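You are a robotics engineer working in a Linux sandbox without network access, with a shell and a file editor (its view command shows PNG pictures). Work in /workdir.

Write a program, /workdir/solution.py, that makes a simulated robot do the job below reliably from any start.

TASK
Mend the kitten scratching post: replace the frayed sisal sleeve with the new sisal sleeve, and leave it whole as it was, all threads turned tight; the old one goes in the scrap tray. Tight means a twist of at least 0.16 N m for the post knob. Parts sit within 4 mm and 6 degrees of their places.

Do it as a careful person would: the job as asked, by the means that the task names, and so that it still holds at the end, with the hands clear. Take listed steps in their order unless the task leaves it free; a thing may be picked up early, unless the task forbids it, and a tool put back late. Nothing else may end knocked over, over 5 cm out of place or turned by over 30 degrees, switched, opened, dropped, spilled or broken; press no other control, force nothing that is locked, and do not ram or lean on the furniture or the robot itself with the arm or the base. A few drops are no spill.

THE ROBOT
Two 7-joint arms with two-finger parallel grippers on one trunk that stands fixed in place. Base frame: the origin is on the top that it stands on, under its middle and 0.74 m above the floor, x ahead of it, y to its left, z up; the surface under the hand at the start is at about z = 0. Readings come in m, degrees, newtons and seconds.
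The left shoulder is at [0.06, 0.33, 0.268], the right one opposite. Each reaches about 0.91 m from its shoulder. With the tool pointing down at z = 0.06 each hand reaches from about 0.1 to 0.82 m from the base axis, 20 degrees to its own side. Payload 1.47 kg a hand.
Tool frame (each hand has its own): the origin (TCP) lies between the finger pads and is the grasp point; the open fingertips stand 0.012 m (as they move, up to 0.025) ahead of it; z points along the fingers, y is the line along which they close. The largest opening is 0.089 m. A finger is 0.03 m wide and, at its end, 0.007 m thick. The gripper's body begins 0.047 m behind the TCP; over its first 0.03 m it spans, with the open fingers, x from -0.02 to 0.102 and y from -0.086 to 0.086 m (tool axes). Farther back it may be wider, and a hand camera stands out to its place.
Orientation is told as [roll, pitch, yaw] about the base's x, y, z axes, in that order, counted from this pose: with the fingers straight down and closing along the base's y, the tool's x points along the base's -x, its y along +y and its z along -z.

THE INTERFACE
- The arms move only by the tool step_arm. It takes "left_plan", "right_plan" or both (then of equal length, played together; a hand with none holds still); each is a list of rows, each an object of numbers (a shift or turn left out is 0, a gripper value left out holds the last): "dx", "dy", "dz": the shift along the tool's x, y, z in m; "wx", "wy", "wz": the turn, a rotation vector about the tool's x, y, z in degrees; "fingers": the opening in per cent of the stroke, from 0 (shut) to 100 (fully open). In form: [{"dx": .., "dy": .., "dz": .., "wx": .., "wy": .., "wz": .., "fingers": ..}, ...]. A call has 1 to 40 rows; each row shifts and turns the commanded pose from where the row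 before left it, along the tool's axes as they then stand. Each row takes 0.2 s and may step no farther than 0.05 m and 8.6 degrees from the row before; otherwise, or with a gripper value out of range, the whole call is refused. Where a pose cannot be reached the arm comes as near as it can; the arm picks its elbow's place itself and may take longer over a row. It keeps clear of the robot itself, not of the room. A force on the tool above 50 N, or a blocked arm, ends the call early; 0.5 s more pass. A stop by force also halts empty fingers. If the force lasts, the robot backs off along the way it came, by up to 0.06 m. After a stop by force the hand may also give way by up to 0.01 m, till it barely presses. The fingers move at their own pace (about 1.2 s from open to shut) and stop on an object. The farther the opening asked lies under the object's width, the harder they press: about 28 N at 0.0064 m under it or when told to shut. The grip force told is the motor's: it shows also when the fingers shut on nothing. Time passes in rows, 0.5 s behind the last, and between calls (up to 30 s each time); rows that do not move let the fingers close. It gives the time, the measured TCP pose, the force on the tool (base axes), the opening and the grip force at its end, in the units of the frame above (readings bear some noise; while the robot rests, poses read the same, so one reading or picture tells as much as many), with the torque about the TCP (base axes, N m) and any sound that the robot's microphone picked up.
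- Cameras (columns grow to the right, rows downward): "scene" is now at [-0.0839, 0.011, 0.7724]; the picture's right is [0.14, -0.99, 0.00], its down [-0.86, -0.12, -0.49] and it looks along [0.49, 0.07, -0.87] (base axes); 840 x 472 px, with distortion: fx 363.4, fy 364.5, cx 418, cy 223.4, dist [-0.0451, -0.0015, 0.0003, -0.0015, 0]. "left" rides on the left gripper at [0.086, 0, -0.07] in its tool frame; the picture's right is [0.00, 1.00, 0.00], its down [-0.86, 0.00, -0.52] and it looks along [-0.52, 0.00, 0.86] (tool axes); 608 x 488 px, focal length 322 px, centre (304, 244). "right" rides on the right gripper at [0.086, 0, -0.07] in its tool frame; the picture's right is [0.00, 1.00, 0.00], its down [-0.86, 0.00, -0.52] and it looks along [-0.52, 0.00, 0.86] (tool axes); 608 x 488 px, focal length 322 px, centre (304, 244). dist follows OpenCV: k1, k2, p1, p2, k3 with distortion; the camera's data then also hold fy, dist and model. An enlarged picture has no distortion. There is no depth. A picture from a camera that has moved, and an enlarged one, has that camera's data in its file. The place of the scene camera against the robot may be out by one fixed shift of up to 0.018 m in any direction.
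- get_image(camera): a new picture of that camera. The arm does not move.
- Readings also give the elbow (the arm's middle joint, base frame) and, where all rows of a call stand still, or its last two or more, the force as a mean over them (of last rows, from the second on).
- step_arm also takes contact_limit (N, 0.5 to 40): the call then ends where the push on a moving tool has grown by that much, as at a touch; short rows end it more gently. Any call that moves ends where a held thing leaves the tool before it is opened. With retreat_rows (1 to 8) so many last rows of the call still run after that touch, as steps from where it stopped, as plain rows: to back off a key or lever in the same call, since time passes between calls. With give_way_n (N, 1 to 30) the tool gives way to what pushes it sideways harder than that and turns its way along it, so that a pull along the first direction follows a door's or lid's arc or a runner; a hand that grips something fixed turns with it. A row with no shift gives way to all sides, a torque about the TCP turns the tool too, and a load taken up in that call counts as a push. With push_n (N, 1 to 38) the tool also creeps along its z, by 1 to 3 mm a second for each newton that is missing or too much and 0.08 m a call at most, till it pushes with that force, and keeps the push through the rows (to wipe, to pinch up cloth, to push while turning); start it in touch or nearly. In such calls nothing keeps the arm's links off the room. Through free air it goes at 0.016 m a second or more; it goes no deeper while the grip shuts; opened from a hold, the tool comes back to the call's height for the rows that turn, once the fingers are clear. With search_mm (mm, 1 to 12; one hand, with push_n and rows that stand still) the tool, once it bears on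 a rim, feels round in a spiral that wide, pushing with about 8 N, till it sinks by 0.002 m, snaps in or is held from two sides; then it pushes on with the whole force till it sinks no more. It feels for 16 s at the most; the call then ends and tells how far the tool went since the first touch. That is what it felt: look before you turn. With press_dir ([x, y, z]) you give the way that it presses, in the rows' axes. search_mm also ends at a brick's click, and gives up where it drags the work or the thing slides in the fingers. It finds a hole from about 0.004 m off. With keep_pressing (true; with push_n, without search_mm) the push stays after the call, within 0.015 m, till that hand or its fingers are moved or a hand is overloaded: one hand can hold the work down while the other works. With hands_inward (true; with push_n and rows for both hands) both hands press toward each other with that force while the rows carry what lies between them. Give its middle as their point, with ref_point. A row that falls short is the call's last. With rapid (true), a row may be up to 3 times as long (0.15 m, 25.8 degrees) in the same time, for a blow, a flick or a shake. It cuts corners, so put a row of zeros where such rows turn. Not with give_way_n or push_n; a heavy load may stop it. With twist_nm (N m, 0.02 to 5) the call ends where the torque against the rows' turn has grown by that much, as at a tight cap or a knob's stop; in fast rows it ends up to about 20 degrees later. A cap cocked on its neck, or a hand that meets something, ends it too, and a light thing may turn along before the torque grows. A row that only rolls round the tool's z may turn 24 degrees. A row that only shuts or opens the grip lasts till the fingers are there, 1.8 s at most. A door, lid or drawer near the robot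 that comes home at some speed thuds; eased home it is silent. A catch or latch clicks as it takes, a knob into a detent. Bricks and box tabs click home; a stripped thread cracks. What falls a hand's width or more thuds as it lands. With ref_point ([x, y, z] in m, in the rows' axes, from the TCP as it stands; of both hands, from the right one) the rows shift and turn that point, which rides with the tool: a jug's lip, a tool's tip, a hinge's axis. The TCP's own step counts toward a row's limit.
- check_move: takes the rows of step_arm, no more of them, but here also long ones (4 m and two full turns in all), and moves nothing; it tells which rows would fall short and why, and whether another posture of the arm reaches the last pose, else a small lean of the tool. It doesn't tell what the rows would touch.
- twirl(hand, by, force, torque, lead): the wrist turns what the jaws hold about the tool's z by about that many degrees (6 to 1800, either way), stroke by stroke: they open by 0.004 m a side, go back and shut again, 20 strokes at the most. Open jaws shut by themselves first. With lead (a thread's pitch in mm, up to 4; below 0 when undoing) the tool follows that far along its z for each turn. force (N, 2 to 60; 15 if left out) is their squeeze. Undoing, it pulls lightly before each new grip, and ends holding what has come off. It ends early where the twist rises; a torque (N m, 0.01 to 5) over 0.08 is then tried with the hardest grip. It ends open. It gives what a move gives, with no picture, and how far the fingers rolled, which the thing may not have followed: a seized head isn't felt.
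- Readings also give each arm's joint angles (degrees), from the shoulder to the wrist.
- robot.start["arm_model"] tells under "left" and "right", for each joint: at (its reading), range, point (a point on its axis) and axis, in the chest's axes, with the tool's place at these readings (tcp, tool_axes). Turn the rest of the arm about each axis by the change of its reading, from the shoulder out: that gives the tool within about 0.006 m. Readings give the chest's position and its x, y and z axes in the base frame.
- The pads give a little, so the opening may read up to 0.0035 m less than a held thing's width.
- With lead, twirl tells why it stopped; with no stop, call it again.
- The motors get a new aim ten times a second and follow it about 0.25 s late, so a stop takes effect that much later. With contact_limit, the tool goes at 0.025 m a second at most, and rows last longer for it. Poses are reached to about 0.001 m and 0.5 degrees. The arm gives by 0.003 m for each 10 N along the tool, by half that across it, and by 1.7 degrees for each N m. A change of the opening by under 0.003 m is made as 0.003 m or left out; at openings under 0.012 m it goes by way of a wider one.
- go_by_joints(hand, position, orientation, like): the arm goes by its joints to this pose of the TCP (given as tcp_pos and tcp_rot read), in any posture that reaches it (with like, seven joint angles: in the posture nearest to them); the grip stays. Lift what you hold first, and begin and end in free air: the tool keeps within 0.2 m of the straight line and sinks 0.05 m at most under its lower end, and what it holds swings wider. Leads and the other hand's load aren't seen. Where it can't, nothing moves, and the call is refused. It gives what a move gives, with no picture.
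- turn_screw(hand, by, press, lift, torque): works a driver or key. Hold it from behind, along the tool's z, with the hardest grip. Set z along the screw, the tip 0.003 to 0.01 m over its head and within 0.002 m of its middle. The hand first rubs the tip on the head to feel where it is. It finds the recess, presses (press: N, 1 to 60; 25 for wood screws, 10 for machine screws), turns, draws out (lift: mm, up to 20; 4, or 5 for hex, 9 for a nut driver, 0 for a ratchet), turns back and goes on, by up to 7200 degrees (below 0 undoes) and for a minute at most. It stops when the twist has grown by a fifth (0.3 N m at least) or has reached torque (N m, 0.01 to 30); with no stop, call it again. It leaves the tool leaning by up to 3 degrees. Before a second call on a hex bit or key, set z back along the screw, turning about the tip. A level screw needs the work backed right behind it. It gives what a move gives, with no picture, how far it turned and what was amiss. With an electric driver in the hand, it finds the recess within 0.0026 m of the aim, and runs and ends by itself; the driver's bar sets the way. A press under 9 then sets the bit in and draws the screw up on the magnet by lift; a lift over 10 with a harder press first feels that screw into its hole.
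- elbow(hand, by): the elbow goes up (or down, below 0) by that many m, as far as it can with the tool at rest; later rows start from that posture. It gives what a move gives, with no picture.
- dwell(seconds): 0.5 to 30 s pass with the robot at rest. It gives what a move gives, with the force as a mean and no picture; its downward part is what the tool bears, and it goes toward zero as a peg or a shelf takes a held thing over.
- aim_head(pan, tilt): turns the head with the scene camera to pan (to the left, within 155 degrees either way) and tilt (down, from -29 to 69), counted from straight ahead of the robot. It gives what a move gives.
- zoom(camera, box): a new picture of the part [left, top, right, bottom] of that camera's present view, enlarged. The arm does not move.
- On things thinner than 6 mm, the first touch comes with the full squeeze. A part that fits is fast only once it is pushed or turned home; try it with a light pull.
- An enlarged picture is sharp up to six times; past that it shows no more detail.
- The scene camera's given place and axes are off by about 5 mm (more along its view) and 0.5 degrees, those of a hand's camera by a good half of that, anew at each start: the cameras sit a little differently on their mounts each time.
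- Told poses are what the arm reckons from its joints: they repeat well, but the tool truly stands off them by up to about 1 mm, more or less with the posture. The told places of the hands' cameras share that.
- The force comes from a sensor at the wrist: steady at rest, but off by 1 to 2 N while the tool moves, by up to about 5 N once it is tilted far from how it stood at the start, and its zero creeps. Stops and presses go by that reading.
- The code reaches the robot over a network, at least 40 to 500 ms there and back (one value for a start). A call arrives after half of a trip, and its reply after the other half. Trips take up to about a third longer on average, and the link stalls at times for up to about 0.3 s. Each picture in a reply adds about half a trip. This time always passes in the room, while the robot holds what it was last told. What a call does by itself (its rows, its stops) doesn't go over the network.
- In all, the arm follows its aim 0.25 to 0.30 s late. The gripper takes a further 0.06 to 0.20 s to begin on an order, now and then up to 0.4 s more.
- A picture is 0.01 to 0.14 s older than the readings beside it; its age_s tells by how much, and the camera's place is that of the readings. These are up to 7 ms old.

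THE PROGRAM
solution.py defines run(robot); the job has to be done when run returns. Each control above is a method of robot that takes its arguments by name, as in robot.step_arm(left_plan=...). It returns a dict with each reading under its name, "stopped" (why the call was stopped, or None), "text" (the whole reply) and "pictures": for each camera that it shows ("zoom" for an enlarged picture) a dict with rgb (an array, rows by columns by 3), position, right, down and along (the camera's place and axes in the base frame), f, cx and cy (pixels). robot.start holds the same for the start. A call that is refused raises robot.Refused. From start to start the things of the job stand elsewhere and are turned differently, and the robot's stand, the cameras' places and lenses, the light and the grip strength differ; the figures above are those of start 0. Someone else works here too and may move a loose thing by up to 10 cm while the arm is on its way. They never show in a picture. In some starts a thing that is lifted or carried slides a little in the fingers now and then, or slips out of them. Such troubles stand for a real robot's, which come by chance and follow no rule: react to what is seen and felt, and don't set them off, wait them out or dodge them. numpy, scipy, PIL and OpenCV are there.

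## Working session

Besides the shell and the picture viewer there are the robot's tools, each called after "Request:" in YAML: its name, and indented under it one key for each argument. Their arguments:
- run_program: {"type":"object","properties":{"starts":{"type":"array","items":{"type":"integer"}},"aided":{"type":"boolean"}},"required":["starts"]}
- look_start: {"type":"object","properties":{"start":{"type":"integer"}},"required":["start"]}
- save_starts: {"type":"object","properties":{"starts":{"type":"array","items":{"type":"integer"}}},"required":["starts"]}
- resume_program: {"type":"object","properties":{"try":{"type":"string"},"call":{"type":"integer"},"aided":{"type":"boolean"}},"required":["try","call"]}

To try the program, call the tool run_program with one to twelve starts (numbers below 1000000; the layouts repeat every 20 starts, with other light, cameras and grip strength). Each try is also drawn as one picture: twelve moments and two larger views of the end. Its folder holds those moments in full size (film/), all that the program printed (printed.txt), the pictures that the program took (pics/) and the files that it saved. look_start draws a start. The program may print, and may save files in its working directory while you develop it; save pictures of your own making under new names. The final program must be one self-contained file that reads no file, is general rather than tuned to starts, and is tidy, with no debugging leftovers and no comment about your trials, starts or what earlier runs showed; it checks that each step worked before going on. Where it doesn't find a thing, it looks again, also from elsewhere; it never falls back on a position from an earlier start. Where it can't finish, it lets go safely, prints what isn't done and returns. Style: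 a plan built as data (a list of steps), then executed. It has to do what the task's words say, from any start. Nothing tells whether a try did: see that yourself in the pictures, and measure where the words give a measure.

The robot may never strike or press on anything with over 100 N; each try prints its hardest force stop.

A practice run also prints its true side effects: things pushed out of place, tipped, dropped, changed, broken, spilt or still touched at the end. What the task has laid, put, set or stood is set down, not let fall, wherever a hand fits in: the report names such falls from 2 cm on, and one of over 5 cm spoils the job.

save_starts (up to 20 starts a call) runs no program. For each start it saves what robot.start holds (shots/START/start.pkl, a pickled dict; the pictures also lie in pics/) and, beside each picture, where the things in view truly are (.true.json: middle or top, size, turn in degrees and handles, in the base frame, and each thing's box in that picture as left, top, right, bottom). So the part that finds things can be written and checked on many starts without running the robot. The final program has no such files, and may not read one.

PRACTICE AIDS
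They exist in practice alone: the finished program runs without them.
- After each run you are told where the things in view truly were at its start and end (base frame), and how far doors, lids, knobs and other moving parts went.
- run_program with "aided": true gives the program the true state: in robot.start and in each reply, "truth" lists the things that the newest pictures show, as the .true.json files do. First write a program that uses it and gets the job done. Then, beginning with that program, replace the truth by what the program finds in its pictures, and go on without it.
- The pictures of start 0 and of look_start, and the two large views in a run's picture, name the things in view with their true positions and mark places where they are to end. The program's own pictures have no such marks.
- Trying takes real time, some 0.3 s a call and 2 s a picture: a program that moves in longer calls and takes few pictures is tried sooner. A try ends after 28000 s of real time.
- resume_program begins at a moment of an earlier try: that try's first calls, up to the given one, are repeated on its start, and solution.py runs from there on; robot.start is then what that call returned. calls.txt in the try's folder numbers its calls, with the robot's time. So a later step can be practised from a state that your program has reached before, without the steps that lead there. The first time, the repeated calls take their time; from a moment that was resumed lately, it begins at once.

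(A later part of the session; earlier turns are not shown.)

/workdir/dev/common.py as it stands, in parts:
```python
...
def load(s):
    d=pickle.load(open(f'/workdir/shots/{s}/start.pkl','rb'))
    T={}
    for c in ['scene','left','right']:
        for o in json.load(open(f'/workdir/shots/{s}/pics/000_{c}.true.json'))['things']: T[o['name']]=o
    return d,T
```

View /tmp/m0.png

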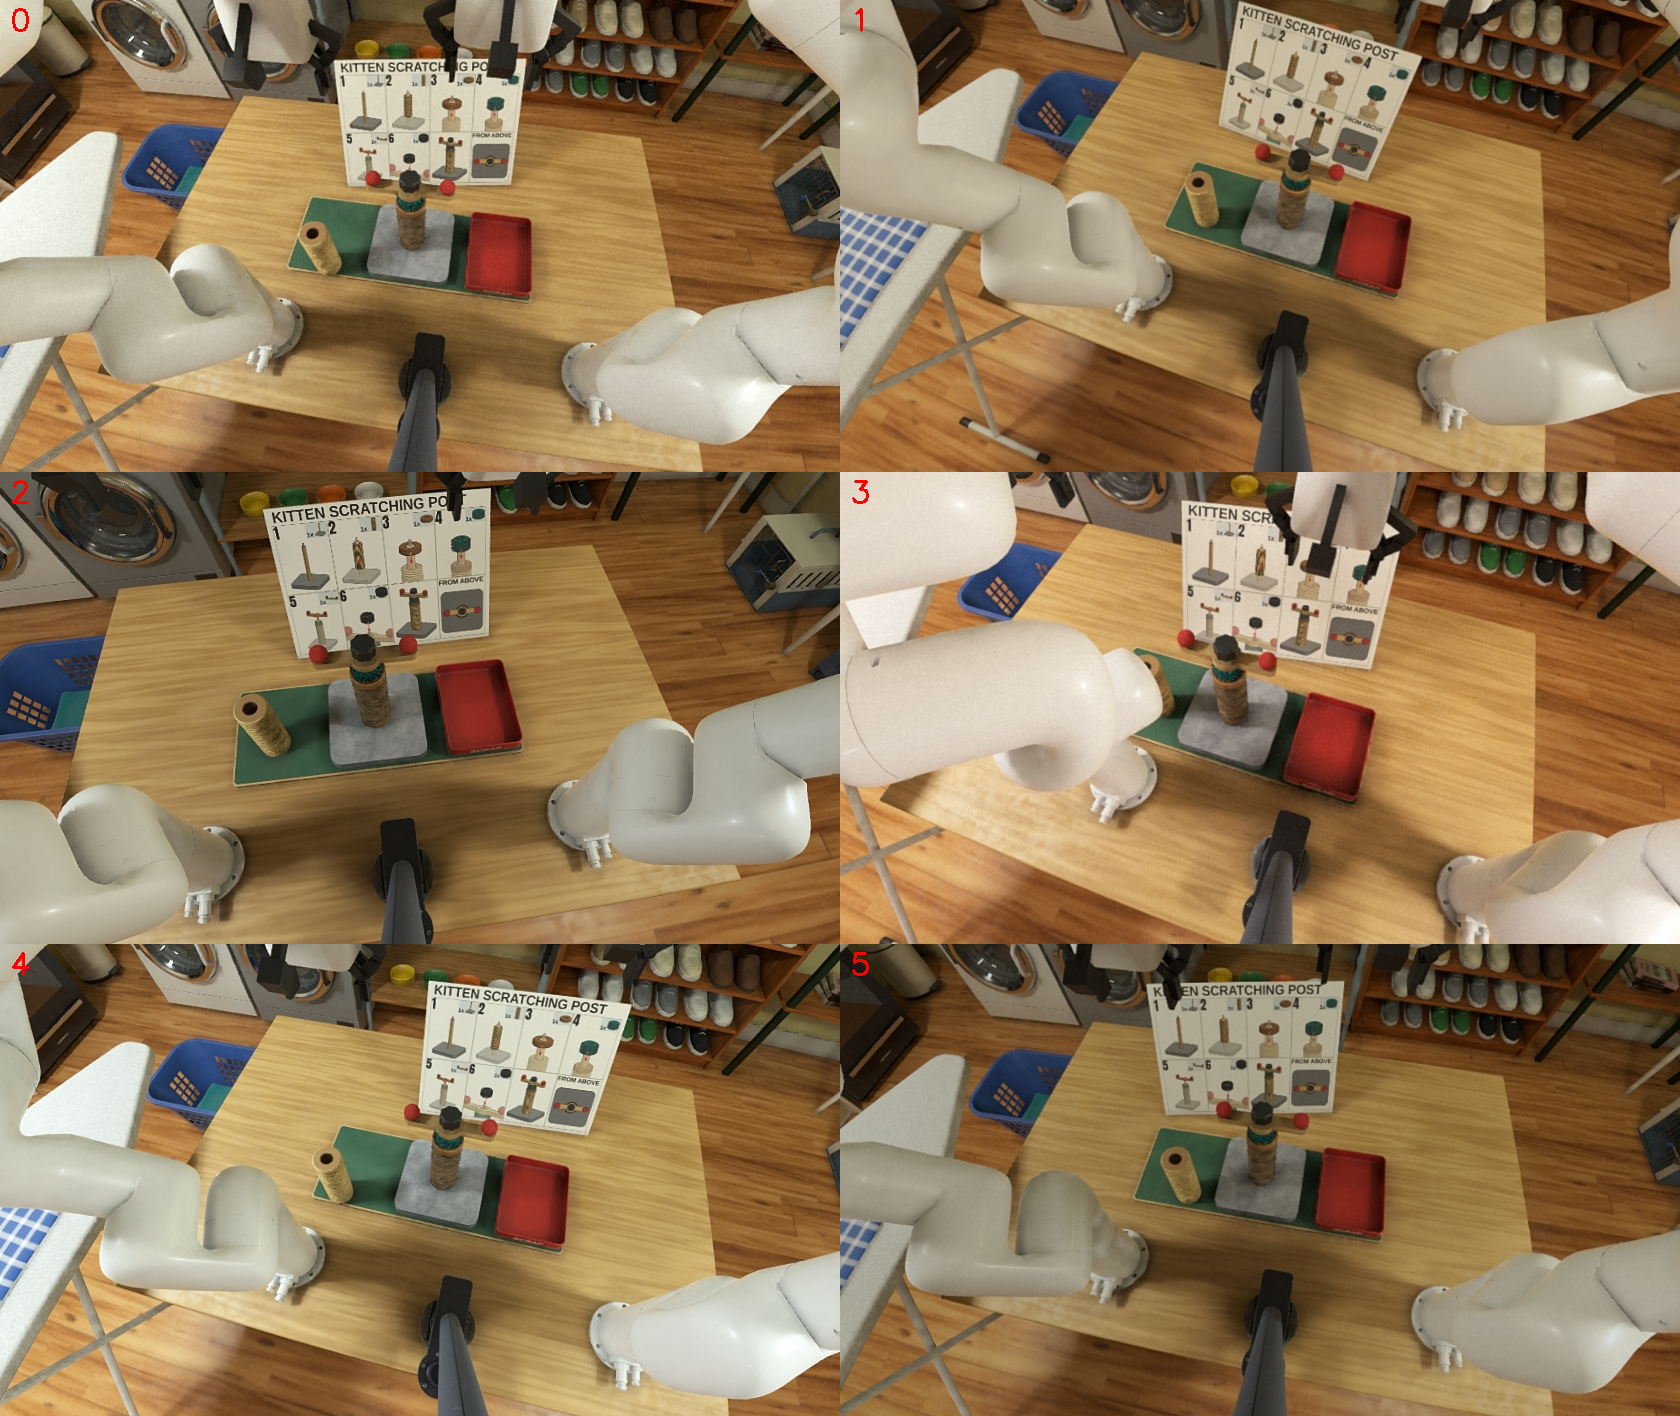

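View /tmp/m1.png

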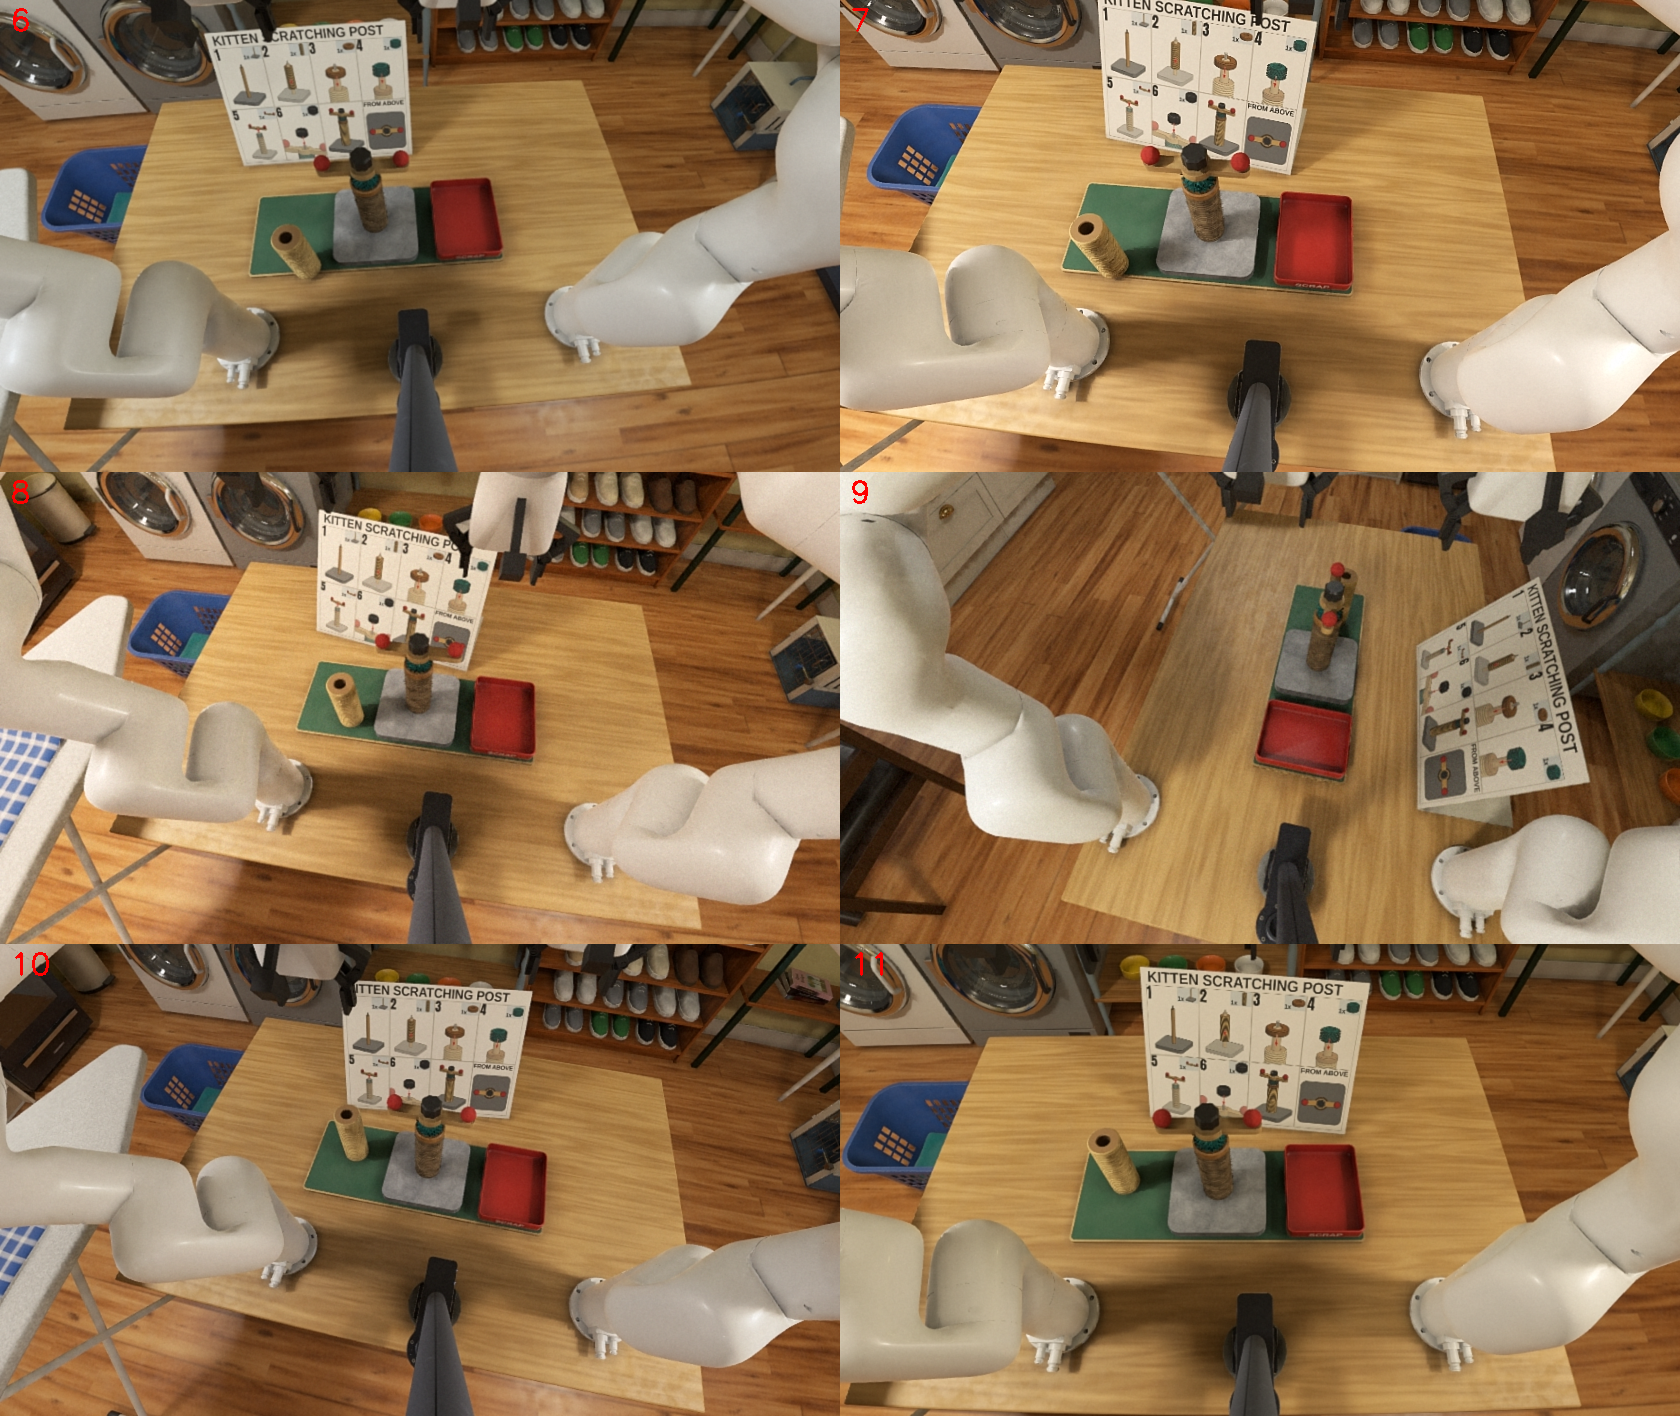

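View /tmp/m2.png

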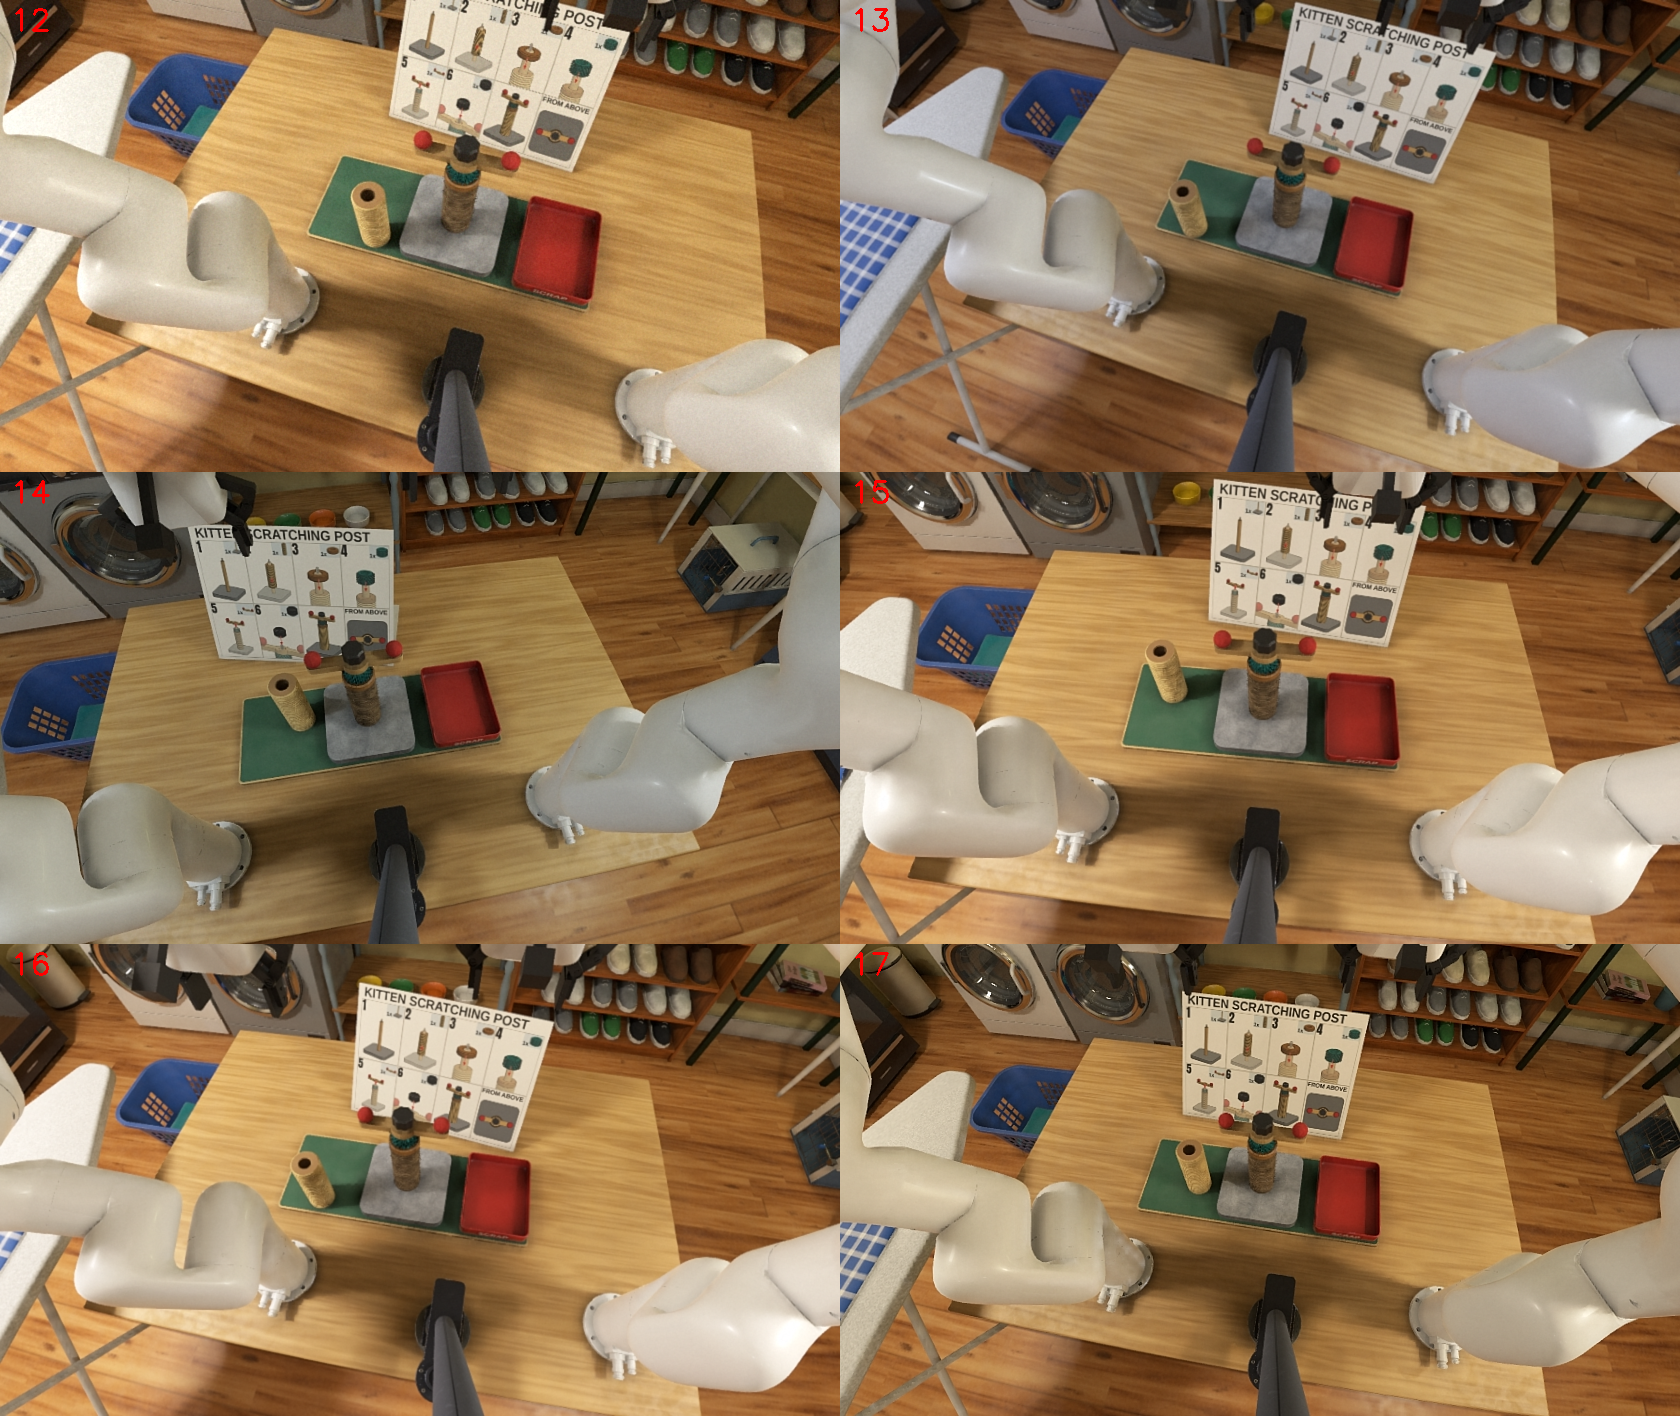

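```bash
cd /workdir && cat > dev/lib0.py <<'E'
import numpy as np, cv2, pickle
from scipy.spatial.transform import Rotation as Rot
R0=np.diag([-1.,1.,-1.])
def rpy2R(r): return Rot.from_euler('xyz',r,degrees=True).as_matrix()@R0
def R2rpy(R): return Rot.from_matrix(R@R0).as_euler('xyz',degrees=True)
def ori(yaw,lean=0):
    # lean>0: fingers point toward heading yaw (camera below); 
    return Rot.from_euler('z',yaw,degrees=True).as_matrix()@Rot.from_euler('y',-lean,degrees=True).as_matrix()@R0
class Bot:
    def __init__(s,robot):
        s.r=robot; s.last=robot.start; s.n=0
    def call(s,name,show=True,**k):
        o=getattr(s.r,name)(**k)
        if 'left_tcp_pos' in o: s.last=o
        if show:
            h=k.get('hand') or ('left' if 'left_plan' in k else 'right')
            extra=[l for l in o['text'].split('\n') if not l.startswith(('left_','right_','chest','head','t:'))]
            if 'left_tcp_pos' in o: print(name,h,'t',o['t'],o[h+'_tcp_pos'],o[h+'_tcp_rot'],'F',o[h+'_wrist_force'],'M',o[h+'_moment'],'w',o[h+'_width'],o[h+'_grasp_force'],'|',o['stopped'],extra,list(o.get('pictures',{})))
        return o
    def pose(s,h): return np.array(s.last[h+'_tcp_pos']),rpy2R(s.last[h+'_tcp_rot'])
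    def rows(s,h,p,R=None,step=.03,turn=8.,fingers=None):
        p0,Ra=s.pose(h)
        if R is None: R=Ra
        p=np.array(p,float)
        rv=Rot.from_matrix(Ra.T@R).as_rotvec(degrees=True)
        n=int(max(1,np.ceil(np.linalg.norm(p-p0)/step),np.ceil(np.linalg.norm(rv)/turn)))
        out=[];Rc=Ra
        for i in range(n):
            d=Rc.T@(p-p0)/n; w=rv/n
            row=dict(zip(('dx','dy','dz','wx','wy','wz'),map(float,[*d,*w])))
            if fingers is not None: row['fingers']=fingers
            out.append(row); Rc=Rc@Rot.from_rotvec(w,degrees=True).as_matrix()
        return out
    def move(s,h,p,R=None,step=.03,turn=8.,fingers=None,**k):
        rows=s.rows(h,p,R,step,turn,fingers)
        for i in range(0,len(rows),40):
            o=s.call('step_arm',**{h+'_plan':rows[i:i+40]},**k)
        return o
    def grip(s,h,f): return s.call('step_arm',**{h+'_plan':[{'fingers':f}]})
    def pic(s,c,name,box=None):
        o=s.r.get_image(camera=c) if box is None else s.r.zoom(camera=c,box=box)
        p=list(o['pictures'].values())[0]
        cv2.imwrite(name+'.png',p['rgb'][:,:,::-1]); 
        pickle.dump((p,o.get('truth'),{k:v for k,v in s.last.items() if k not in('pictures',)}),open(name+'.pkl','wb'))
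        return o
E
cat dev/lib0.py > solution.py; cat >> solution.py <<'E'
def run(robot):
    b=Bot(robot)
    print([a for a in dir(robot) if not a.startswith('_')])
    b.pic('scene','leaf',[325,55,535,190])
    b.pic('scene','post',[350,160,480,290])
    P=np.array([.29,.07,0])
    b.move('left',[.3,.42,.43])
    b.move('right',P+[0,0,.36])
    o=b.pic('right','top1'); print(o.keys(), o['text'], o.get('truth'))
    b.move('right',P+[0,0,.30])
    b.pic('right','top2')
    b.move('right',P+[0,0,.272],fingers=65)
    b.pic('right','top3')
    o=b.call('twirl',hand='right',by=-720,force=30,lead=-2, torque=0.6)
    print(o['text'])
    o=b.pic('right','top4');print(o.get('truth'))
    o=b.call('twirl',hand='right',by=-1800,force=30,lead=-2)
    o=b.pic('right','top5');print(o.get('truth'))
E
```

```text
(no output)
```

Request:
run_program:
  starts: [0]
  aided: true

```text
start 0: the program ran to its end; ended at 140 s after 13 calls; force stops 0; side effects: none; picture: runs/002_start0/film.png
truly, at the start (base frame, m): new sisal sleeve middle [0.214, 0.248, 0.085], turned -9.0 degrees; oak ring middle [0.29, 0.07, 0.19], turned -90.0 degrees; grooming brush ring middle [0.29, 0.07, 0.213], turned -90.0 degrees; toy arm middle [0.29, 0.07, 0.248], turned -90.0 degrees; post knob middle [0.29, 0.07, 0.257], turned -90.0 degrees; frayed sisal sleeve middle [0.29, 0.07, 0.107], turned -90.0 degrees; scrap tray inside top [0.29, -0.128, 0.014], turned -90.0 degrees; kitten post foot middle [0.29, 0.07, 0.133], turned -90.0 degrees
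truly, at the end (base frame, m): new sisal sleeve middle [0.214, 0.248, 0.085], turned -9.0 degrees; oak ring middle [0.29, 0.07, 0.19], turned -90.0 degrees; grooming brush ring middle [0.29, 0.07, 0.213], turned -90.0 degrees; toy arm middle [0.29, 0.07, 0.248], turned -90.0 degrees; post knob middle [0.29, 0.07, 0.262], turned -60.0 degrees; frayed sisal sleeve middle [0.29, 0.07, 0.107], turned -90.0 degrees; scrap tray inside top [0.29, -0.128, 0.014], turned -90.0 degrees; kitten post foot middle [0.29, 0.07, 0.133], turned -90.0 degrees; mending board middle [0.29, 0.07, 0.005], turned -90.0 degrees; scrap tray middle [0.29, -0.128, 0.026], turned -90.0 degrees; scratching post leaflet middle [0.562, 0.068, 0.133], turned -81.0 degrees
sleeve', 'centre': [0.29, 0.07, 0.107], 'size': [0.055, 0.052, 0.15], 'yaw': -90.0, 'tilt': 0, 'foot_top_z': [0.032, 0.182]}, {'name': 'scrap tray inside', 'top': [0.29, -0.128, 0.014], 'size': [0.132, 0.178], 'yaw': -90.0}, {'name': 'kitten post foot', 'centre': [0.29, 0.07, 0.133], 'size': [0.18, 0.18, 0.246], 'yaw': -90.0, 'tilt': 0, 'foot_top_z': [0.01, 0.257]}, {'name': 'mending board', 'centre': [0.29, 0.07, 0.005], 'size': [0.55, 0.2, 0.01], 'yaw': -90.0, 'tilt': 0, 'foot_top_z': [0.0, 0.01]}, {'name': 'scrap tray', 'centre': [0.29, -0.128, 0.026], 'size': [0.14, 0.186, 0.032], 'yaw': -90.0, 'tilt': 0, 'foot_top_z': [0.01, 0.042]}, {'name': 'scratching post leaflet', 'centre': [0.562, 0.068, 0.133], 'size': [0.42, 0.193, 0.265], 'yaw': -81.0, 'tilt': 0, 'foot_top_z': [0.0, 0.265]}]
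twirl right t 139.8 [0.2904, 0.0698, 0.2801] [0.9, -0.5, 30.0] F [-0.3, 0.0, -0.4] M [0.01, -0.04, 0.0] w 0.0571 0.1 | None ['fingers rolled: -750.0', 'strokes: 5'] []
[{'name': 'new sisal sleeve', 'centre': [0.214, 0.248, 0.085], 'size': [0.055, 0.052, 0.15], 'yaw': -9.0, 'tilt': 0, 'foot_top_z': [0.01, 0.16]}, {'name': 'oak ring', 'centre': [0.29, 0.07, 0.19], 'size': [0.058, 0.055, 0.016], 'yaw': -90.0, 'tilt': 0, 'foot_top_z': [0.182, 0.198]}, {'name': 'grooming brush ring', 'centre': [0.29, 0.07, 0.213], 'size': [0.054, 0.051, 0.03], 'yaw': -90.0, 'tilt': 0, 'foot_top_z': [0.198, 0.228]}, {'name': 'toy arm', 'centre': [0.29, 0.07, 0.248], 'size': [0.16, 0.046, 0.04], 'yaw': -90.0, 'tilt': 0, 'foot_top_z': [0.228, 0.268]}, {'name': 'post knob', 'centre': [0.29, 0.07, 0.262], 'size': [0.038, 0.038, 0.028], 'yaw': -60.0, 'tilt': 0, 'foot_top_z': [0.248, 0.276]}, {'name': 'frayed sisal sleeve', 'centre': [0.29, 0.07, 0.107], 'size': [0.055, 0.052, 0.15], 'yaw': -90.0, 'tilt': 0, 'foot_top_z': [0.032, 0.182]}, {'name': 'scrap tray inside', 'top': [0.29, -0.128, 0.014], 'size': [0.132, 0.178], 'yaw': -90.0}, {'name': 'kitten post foot', 'centre': [0.29, 0.07, 0.133], 'size': [0.18, 0.18, 0.246], 'yaw': -90.0, 'tilt': 0, 'foot_top_z': [0.01, 0.257]}, {'name': 'mending board', 'centre': [0.29, 0.07, 0.005], 'size': [0.55, 0.2, 0.01], 'yaw': -90.0, 'tilt': 0, 'foot_top_z': [0.0, 0.01]}, {'name': 'scrap tray', 'centre': [0.29, -0.128, 0.026], 'size': [0.14, 0.186, 0.032], 'yaw': -90.0, 'tilt': 0, 'foot_top_z': [0.01, 0.042]}, {'name': 'scratching post leaflet', 'centre': [0.562, 0.068, 0.133], 'size': [0.42, 0.193, 0.265], 'yaw': -81.0, 'tilt': 0, 'foot_top_z': [0.0, 0.265]}]
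```

```bash
cd /workdir/runs/002_start0; ls . pics film; cut -c1-330 printed.txt | grep -v "^\[{'name" | grep -v '^left_\|^right_'; cat calls.txt | cut -c1-200
```

```text
.:
calls.txt
film
film.png
leaf.pkl
leaf.png
pics
post.pkl
post.png
printed.txt
solution.py
top1.pkl
top1.png
top2.pkl
top2.png
top3.pkl
top3.png
top4.pkl
top4.png
top5.pkl
top5.png

film:
00_0s.png
01_0s.png
02_6s.png
03_6s.png
04_6s.png
05_75s.png
06_75s.png
07_140s.png
08_140s.png
09_140s.png
10_140s.png
11_140s.png

pics:
000_left.json
000_left.png
000_right.json
000_right.png
000_scene.json
000_scene.png
001_zoom.json
001_zoom.png
002_zoom.json
002_zoom.png
005_right.json
005_right.png
008_right.json
008_right.png
010_right.json
010_right.png
013_right.json
013_right.png
016_right.json
016_right.png
['Refused', 'start']
step_arm left t 2.5 [0.2995, 0.4209, 0.4297] [-0.1, -0.1, 0.0] F [0.1, 0.2, 0.1] M [-0.02, 0.01, 0.0] w 0.0887 0.0 | None ["left joints allow a turn about the tool's z of: [70.0, -360.0]"] []
step_arm right t 4.3 [0.2895, 0.0705, 0.3599] [-0.1, 0.0, 0.0] F [0.2, -0.4, -0.3] M [0.06, 0.03, 0.0] w 0.0887 0.1 | None ["right joints allow a turn about the tool's z of: [290.0, -50.0]"] []
dict_keys(['stopped', 'text', 'taken', 'truth', 'pictures']) taken [{'name': 'new sisal sleeve', 'centre': [0.214, 0.248, 0.085], 'size': [0.055, 0.052, 0.15], 'yaw': -9.0, 'tilt': 0, 'foot_top_z': [0.01, 0.16]}, {'name': 'oak ring', 'centre': [0.29, 0.07, 0.19], 'size': [0.058, 0.055, 0.016], 'yaw': -90.0, 'tilt': 0, 'foot_top_
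step_arm right t 5.7 [0.2903, 0.0694, 0.2999] [0.0, 0.0, 0.0] F [0.1, -0.2, 0.0] M [0.04, 0.02, -0.01] w 0.0887 0.1 | None ["right joints allow a turn about the tool's z of: [290.0, -50.0]"] []
step_arm right t 7.3 [0.2908, 0.0704, 0.2721] [0.0, 0.0, 0.0] F [0.3, -0.1, 0.0] M [0.02, 0.05, 0.0] w 0.058 0.1 | None ["right joints allow a turn about the tool's z of: [290.0, -50.0]"] []
twirl right t 74.6 [0.2903, 0.0701, 0.2764] [-0.3, -0.5, 0.1] F [0.2, -0.7, 0.0] M [0.1, 0.03, 0.0] w 0.0568 0.1 | None ['fingers rolled: -720.0', 'strokes: 5'] []
t: 74.6
chest position: [-0.0, 0.0001, 0.2679]
chest axes: [[1.0, 0.0, 0.0], [0.0, 1.0, 0.0], [0.0, 0.0, 1.0]]
head pan, tilt: [8.2, 60.4]
fingers rolled: -720.0
strokes: 5
twirl right t 139.8 [0.2904, 0.0698, 0.2801] [0.9, -0.5, 30.0] F [-0.3, 0.0, -0.4] M [0.01, -0.04, 0.0] w 0.0571 0.1 | None ['fingers rolled: -750.0', 'strokes: 5'] []
1 0.1 s zoom
2 0.3 s zoom
3 2.5 s step_arm
4 4.3 s step_arm
5 4.5 s get_image
6 5.7 s step_arm
7 5.8 s get_image
8 7.3 s step_arm
9 7.4 s get_image
10 74.6 s twirl
11 74.7 s get_image
12 139.8 s twirl
13 139.9 s get_image
```

View /workdir/runs/002_start0/leaf.png

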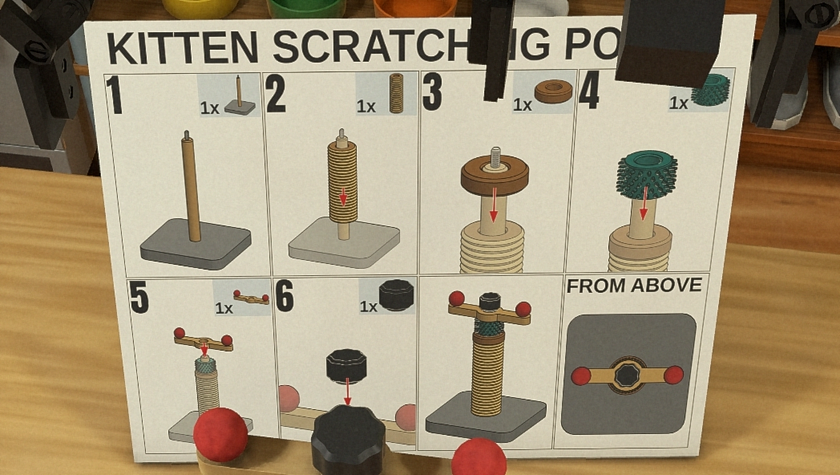

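```bash
cd /workdir/runs/002_start0; cat > /workdir/dev/mont.py <<'E'
import sys,cv2,numpy as np
def mont(files,out,cols=2,w=608,h=488):
    ims=[]
    for f in files:
        im=cv2.imread(f) if isinstance(f,str) else f
        k=min(w/im.shape[1],h/im.shape[0]); im=cv2.resize(im,None,fx=k,fy=k,interpolation=cv2.INTER_AREA if k<1 else cv2.INTER_CUBIC)[:h,:w]
        c=np.zeros((h,w,3),np.uint8); c[:im.shape[0],:im.shape[1]]=im
        if isinstance(f,str): cv2.putText(c,f.split('/')[-1],(5,18),0,.55,(0,255,255),1)
        ims.append(c)
    while len(ims)%cols: ims.append(ims[0]*0)
    cv2.imwrite(out,np.vstack([np.hstack(ims[i:i+cols]) for i in range(0,len(ims),cols)]))
if __name__=='__main__':
    cols=int(sys.argv[1]); w=int(sys.argv[2]); mont(sys.argv[3:],'/tmp/m.png',cols,w,int(w*488/608))
E
python3 /workdir/dev/mont.py 3 560 post.png top1.png top2.png top3.png top4.png top5.png; python3 -c "
import pickle
for n in ['top4','top5']:
    p,t,l=pickle.load(open(n+'.pkl','rb')); print([o for o in t if o['name']=='post knob'])
p,t,l=pickle.load(open('leaf.pkl','rb')); print({k:v for k,v in p.items() if k!='rgb'})"
```

```text
[{'name': 'post knob', 'centre': [0.29, 0.07, 0.259], 'size': [0.038, 0.038, 0.028], 'yaw': -90.0, 'tilt': 0, 'foot_top_z': [0.245, 0.273]}]
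[{'name': 'post knob', 'centre': [0.29, 0.07, 0.262], 'size': [0.038, 0.038, 0.028], 'yaw': -60.0, 'tilt': 0, 'foot_top_z': [0.248, 0.276]}]
{'position': array([-0.0839,  0.011 ,  0.7724]), 'right': array([ 0.1424, -0.9898,  0.    ]), 'down': array([-0.8603, -0.1238, -0.4945]), 'along': array([ 0.4894,  0.0704, -0.8692]), 'f': 1255.2, 'cx': 376.5, 'cy': 589.5, 'age_s': 0.027}
```

View /tmp/m.png

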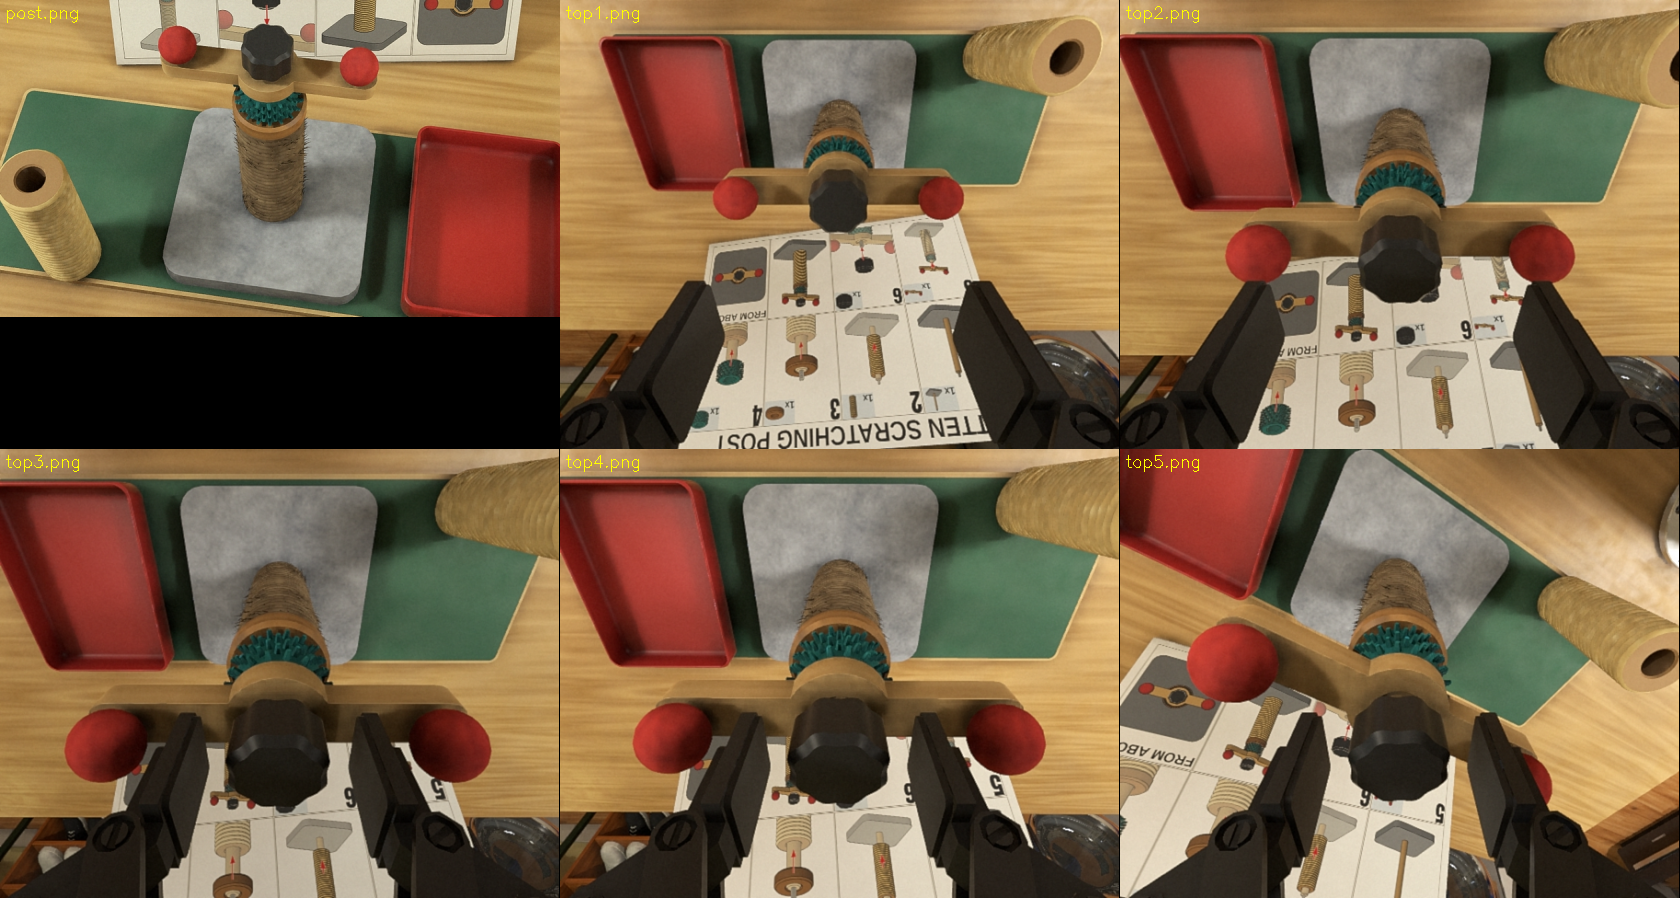

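```bash
cd /workdir && sed -i "s/if not l.startswith(('left_','right_','chest','head','t:'))/if not l.startswith(('left','right','chest','head','t:'))/; s/,extra,list(o.get('pictures',{})))/,extra)/" dev/lib0.py && cat >> dev/lib0.py <<'E'
def tr(o,*names):
    for t in o.get('truth') or []:
        if any(n in t['name'] for n in names): print('   T',t['name'],t.get('centre'),t['yaw'],t.get('tilt'),t.get('foot_top_z'))
E
cat dev/lib0.py > solution.py; cat >> solution.py <<'E'
def run(robot):
    b=Bot(robot)
    P=np.array([.29,.07,0]); H='right'
    b.move(H,P+[0,0,.276],ori(0))
    for i in range(4):
        o=b.call('twirl',hand=H,by=-1800,force=20,lead=-1.25)
        tr(b.pic(H,f'a{i}'),'knob','toy')
        if o[H+'_width']<.045: break
    p,R=b.pose(H)
    b.move(H,p+[0,0,.05])
    b.move(H,p+[0,0,.05],ori(0))
    tr(b.pic(H,'b0'),'knob')
    b.pic('scene','b1',[360,90,470,210])
    S=np.array([.20,-.28,0])
    b.move(H,S+[0,0,.33]); b.move(H,S+[0,0,.045])
    b.move(H,S+[0,0,.02],step=.002,contact_limit=3)
    b.grip(H,70); b.move(H,S+[0,0,.10]); tr(b.pic(H,'b2'),'knob')
    b.move(H,S+[0,0,.33]); b.move(H,P+[0,0,.33],ori(90)); b.move(H,P+[0,0,.29],ori(90),fingers=80)
    b.pic(H,'b3')
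    b.move(H,P+[0,0,.251],ori(90))
    b.grip(H,0); b.pic(H,'b4')
    b.move(H,P+[0,0,.30],ori(90),step=.005); tr(b.pic(H,'b5'),'toy')
    b.pic('scene','b6',[360,90,470,210])
E
```

```text
(no output)
```

Request:
resume_program:
  try: "002_start0"
  call: 13
  aided: true

```text
start 0: the program ran to its end; ended at 250 s after 25 calls; force stops 0; side effects: claw arm is still touched; picture: runs/003_start0/film.png
truly, at the start (base frame, m): new sisal sleeve middle [0.214, 0.248, 0.085], turned -9.0 degrees; oak ring middle [0.29, 0.07, 0.19], turned -90.0 degrees; grooming brush ring middle [0.29, 0.07, 0.213], turned -90.0 degrees; toy arm middle [0.29, 0.07, 0.248], turned -90.0 degrees; post knob middle [0.29, 0.07, 0.257], turned -90.0 degrees; frayed sisal sleeve middle [0.29, 0.07, 0.107], turned -90.0 degrees; scrap tray inside top [0.29, -0.128, 0.014], turned -90.0 degrees; kitten post foot middle [0.29, 0.07, 0.133], turned -90.0 degrees
truly, at the end (base frame, m): new sisal sleeve middle [0.214, 0.248, 0.085], turned -9.0 degrees; oak ring middle [0.29, 0.07, 0.19], turned -90.0 degrees; grooming brush ring middle [0.29, 0.07, 0.213], turned -90.0 degrees; toy arm middle [0.289, 0.07, 0.297], turned -89.0 degrees; post knob middle [0.138, -0.284, 0.014], turned -165.0 degrees; frayed sisal sleeve middle [0.29, 0.07, 0.107], turned -90.0 degrees; scrap tray inside top [0.29, -0.128, 0.014], turned -90.0 degrees; kitten post foot middle [0.29, 0.07, 0.133], turned -90.0 degrees; mending board middle [0.29, 0.07, 0.005], turned -90.0 degrees; scratching post leaflet middle [0.562, 0.068, 0.133], turned -81.0 degrees; scrap tray middle [0.29, -0.128, 0.026], turned -90.0 degrees
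 202.1 [0.2894, 0.0702, 0.2835] [-0.6, -0.1, 30.0] F [0.1, 0.2, -1.0] M [-0.04, 0.02, 0.0] w 0.0364 28.0 | it has come off its thread and is still held ['fingers rolled: -750.0', 'strokes: 5', 'stopped: it has come off its thread and is still held']
   T toy arm [0.29, 0.07, 0.248] -90.0 0 [0.228, 0.268]
   T post knob [0.29, 0.07, 0.269] -31.0 0 [0.255, 0.283]
step_arm right t 203.3 [0.2895, 0.0697, 0.3341] [-0.6, -0.1, 30.0] F [0.0, 0.1, -1.1] M [0.0, 0.0, -0.02] w 0.0364 28.5 | None []
step_arm right t 204.8 [0.2895, 0.0706, 0.3335] [-0.1, -0.3, 0.2] F [-0.6, 0.2, -1.1] M [-0.03, -0.07, 0.0] w 0.0364 27.8 | None []
   T post knob [0.29, 0.071, 0.319] -61.0 1 [0.304, 0.333]
step_arm right t 208.6 [0.1983, -0.2796, 0.3288] [0.2, -0.1, -0.2] F [0.1, 0.2, -0.7] M [-0.04, 0.03, -0.01] w 0.0364 27.6 | None []
step_arm right t 210.1 [0.1991, -0.28, 0.227] [0.2, -0.1, -0.2] F [0.0, 0.2, -1.1] M [-0.04, 0.01, 0.0] w 0.0364 26.9 | None []
step_arm right t 219.0 [0.1984, -0.2798, 0.223] [0.2, -0.1, -0.2] F [0.0, 0.6, -1.0] M [-0.08, 0.0, 0.0] w 0.0364 27.6 | None []
step_arm right t 227.7 [0.1984, -0.2798, 0.223] [0.2, -0.1, -0.2] F [0.0, 0.6, -1.1] M [-0.09, 0.01, 0.0] w 0.0364 27.2 | None []
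step_arm right t 233.1 [0.1984, -0.2798, 0.223] [0.2, -0.1, -0.2] F [0.1, 0.5, -1.1] M [-0.08, 0.02, 0.01] w 0.0364 28.0 | None []
step_arm right t 234.8 [0.1984, -0.2798, 0.223] [0.2, -0.1, -0.2] F [0.0, 0.6, -0.7] M [-0.09, 0.01, 0.0] w 0.0624 0.0 | None ['heard: thud']
step_arm right t 235.7 [0.1984, -0.2798, 0.223] [0.2, -0.1, -0.2] F [0.1, 0.6, -0.7] M [-0.09, 0.02, 0.0] w 0.0624 0.1 | None []
   T post knob [0.138, -0.284, 0.014] -165.0 180 [0.0, 0.028]
step_arm right t 237.3 [0.2002, -0.2799, 0.3296] [0.2, -0.1, -0.2] F [0.2, 0.4, -0.5] M [-0.06, 0.03, 0.0] w 0.0624 0.0 | None []
step_arm right t 241.4 [0.2886, 0.0704, 0.3284] [-0.1, 0.3, 90.2] F [0.0, 0.4, -0.3] M [-0.06, 0.01, 0.0] w 0.0624 0.0 | None []
step_arm right t 243.3 [0.2901, 0.0705, 0.2904] [0.0, 0.0, 90.2] F [0.1, 0.0, -0.3] M [0.0, 0.03, 0.0] w 0.0712 0.2 | None []
step_arm right t 244.6 [0.2905, 0.0701, 0.2514] [0.4, 0.0, 89.7] F [0.0, 0.3, 0.1] M [-0.06, 0.01, 0.0] w 0.0716 0.0 | None []
step_arm right t 246.6 [0.2904, 0.0702, 0.2513] [0.4, 0.0, 89.7] F [0.0, 0.4, 0.2] M [-0.06, -0.01, 0.0] w 0.0461 27.5 | None []
step_arm right t 249.5 [0.2887, 0.0696, 0.2999] [-0.1, -0.2, 90.3] F [-0.1, -0.1, -0.9] M [0.02, -0.01, 0.0] w 0.0461 27.9 | None []
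   T toy arm [0.289, 0.07, 0.297] -89.0 0 [0.276, 0.317]
```

```bash
cd /workdir/runs/003_start0; python3 /workdir/dev/mont.py 3 560 b0.png b1.png b3.png b4.png b5.png b6.png
```

```text
(no output)
```

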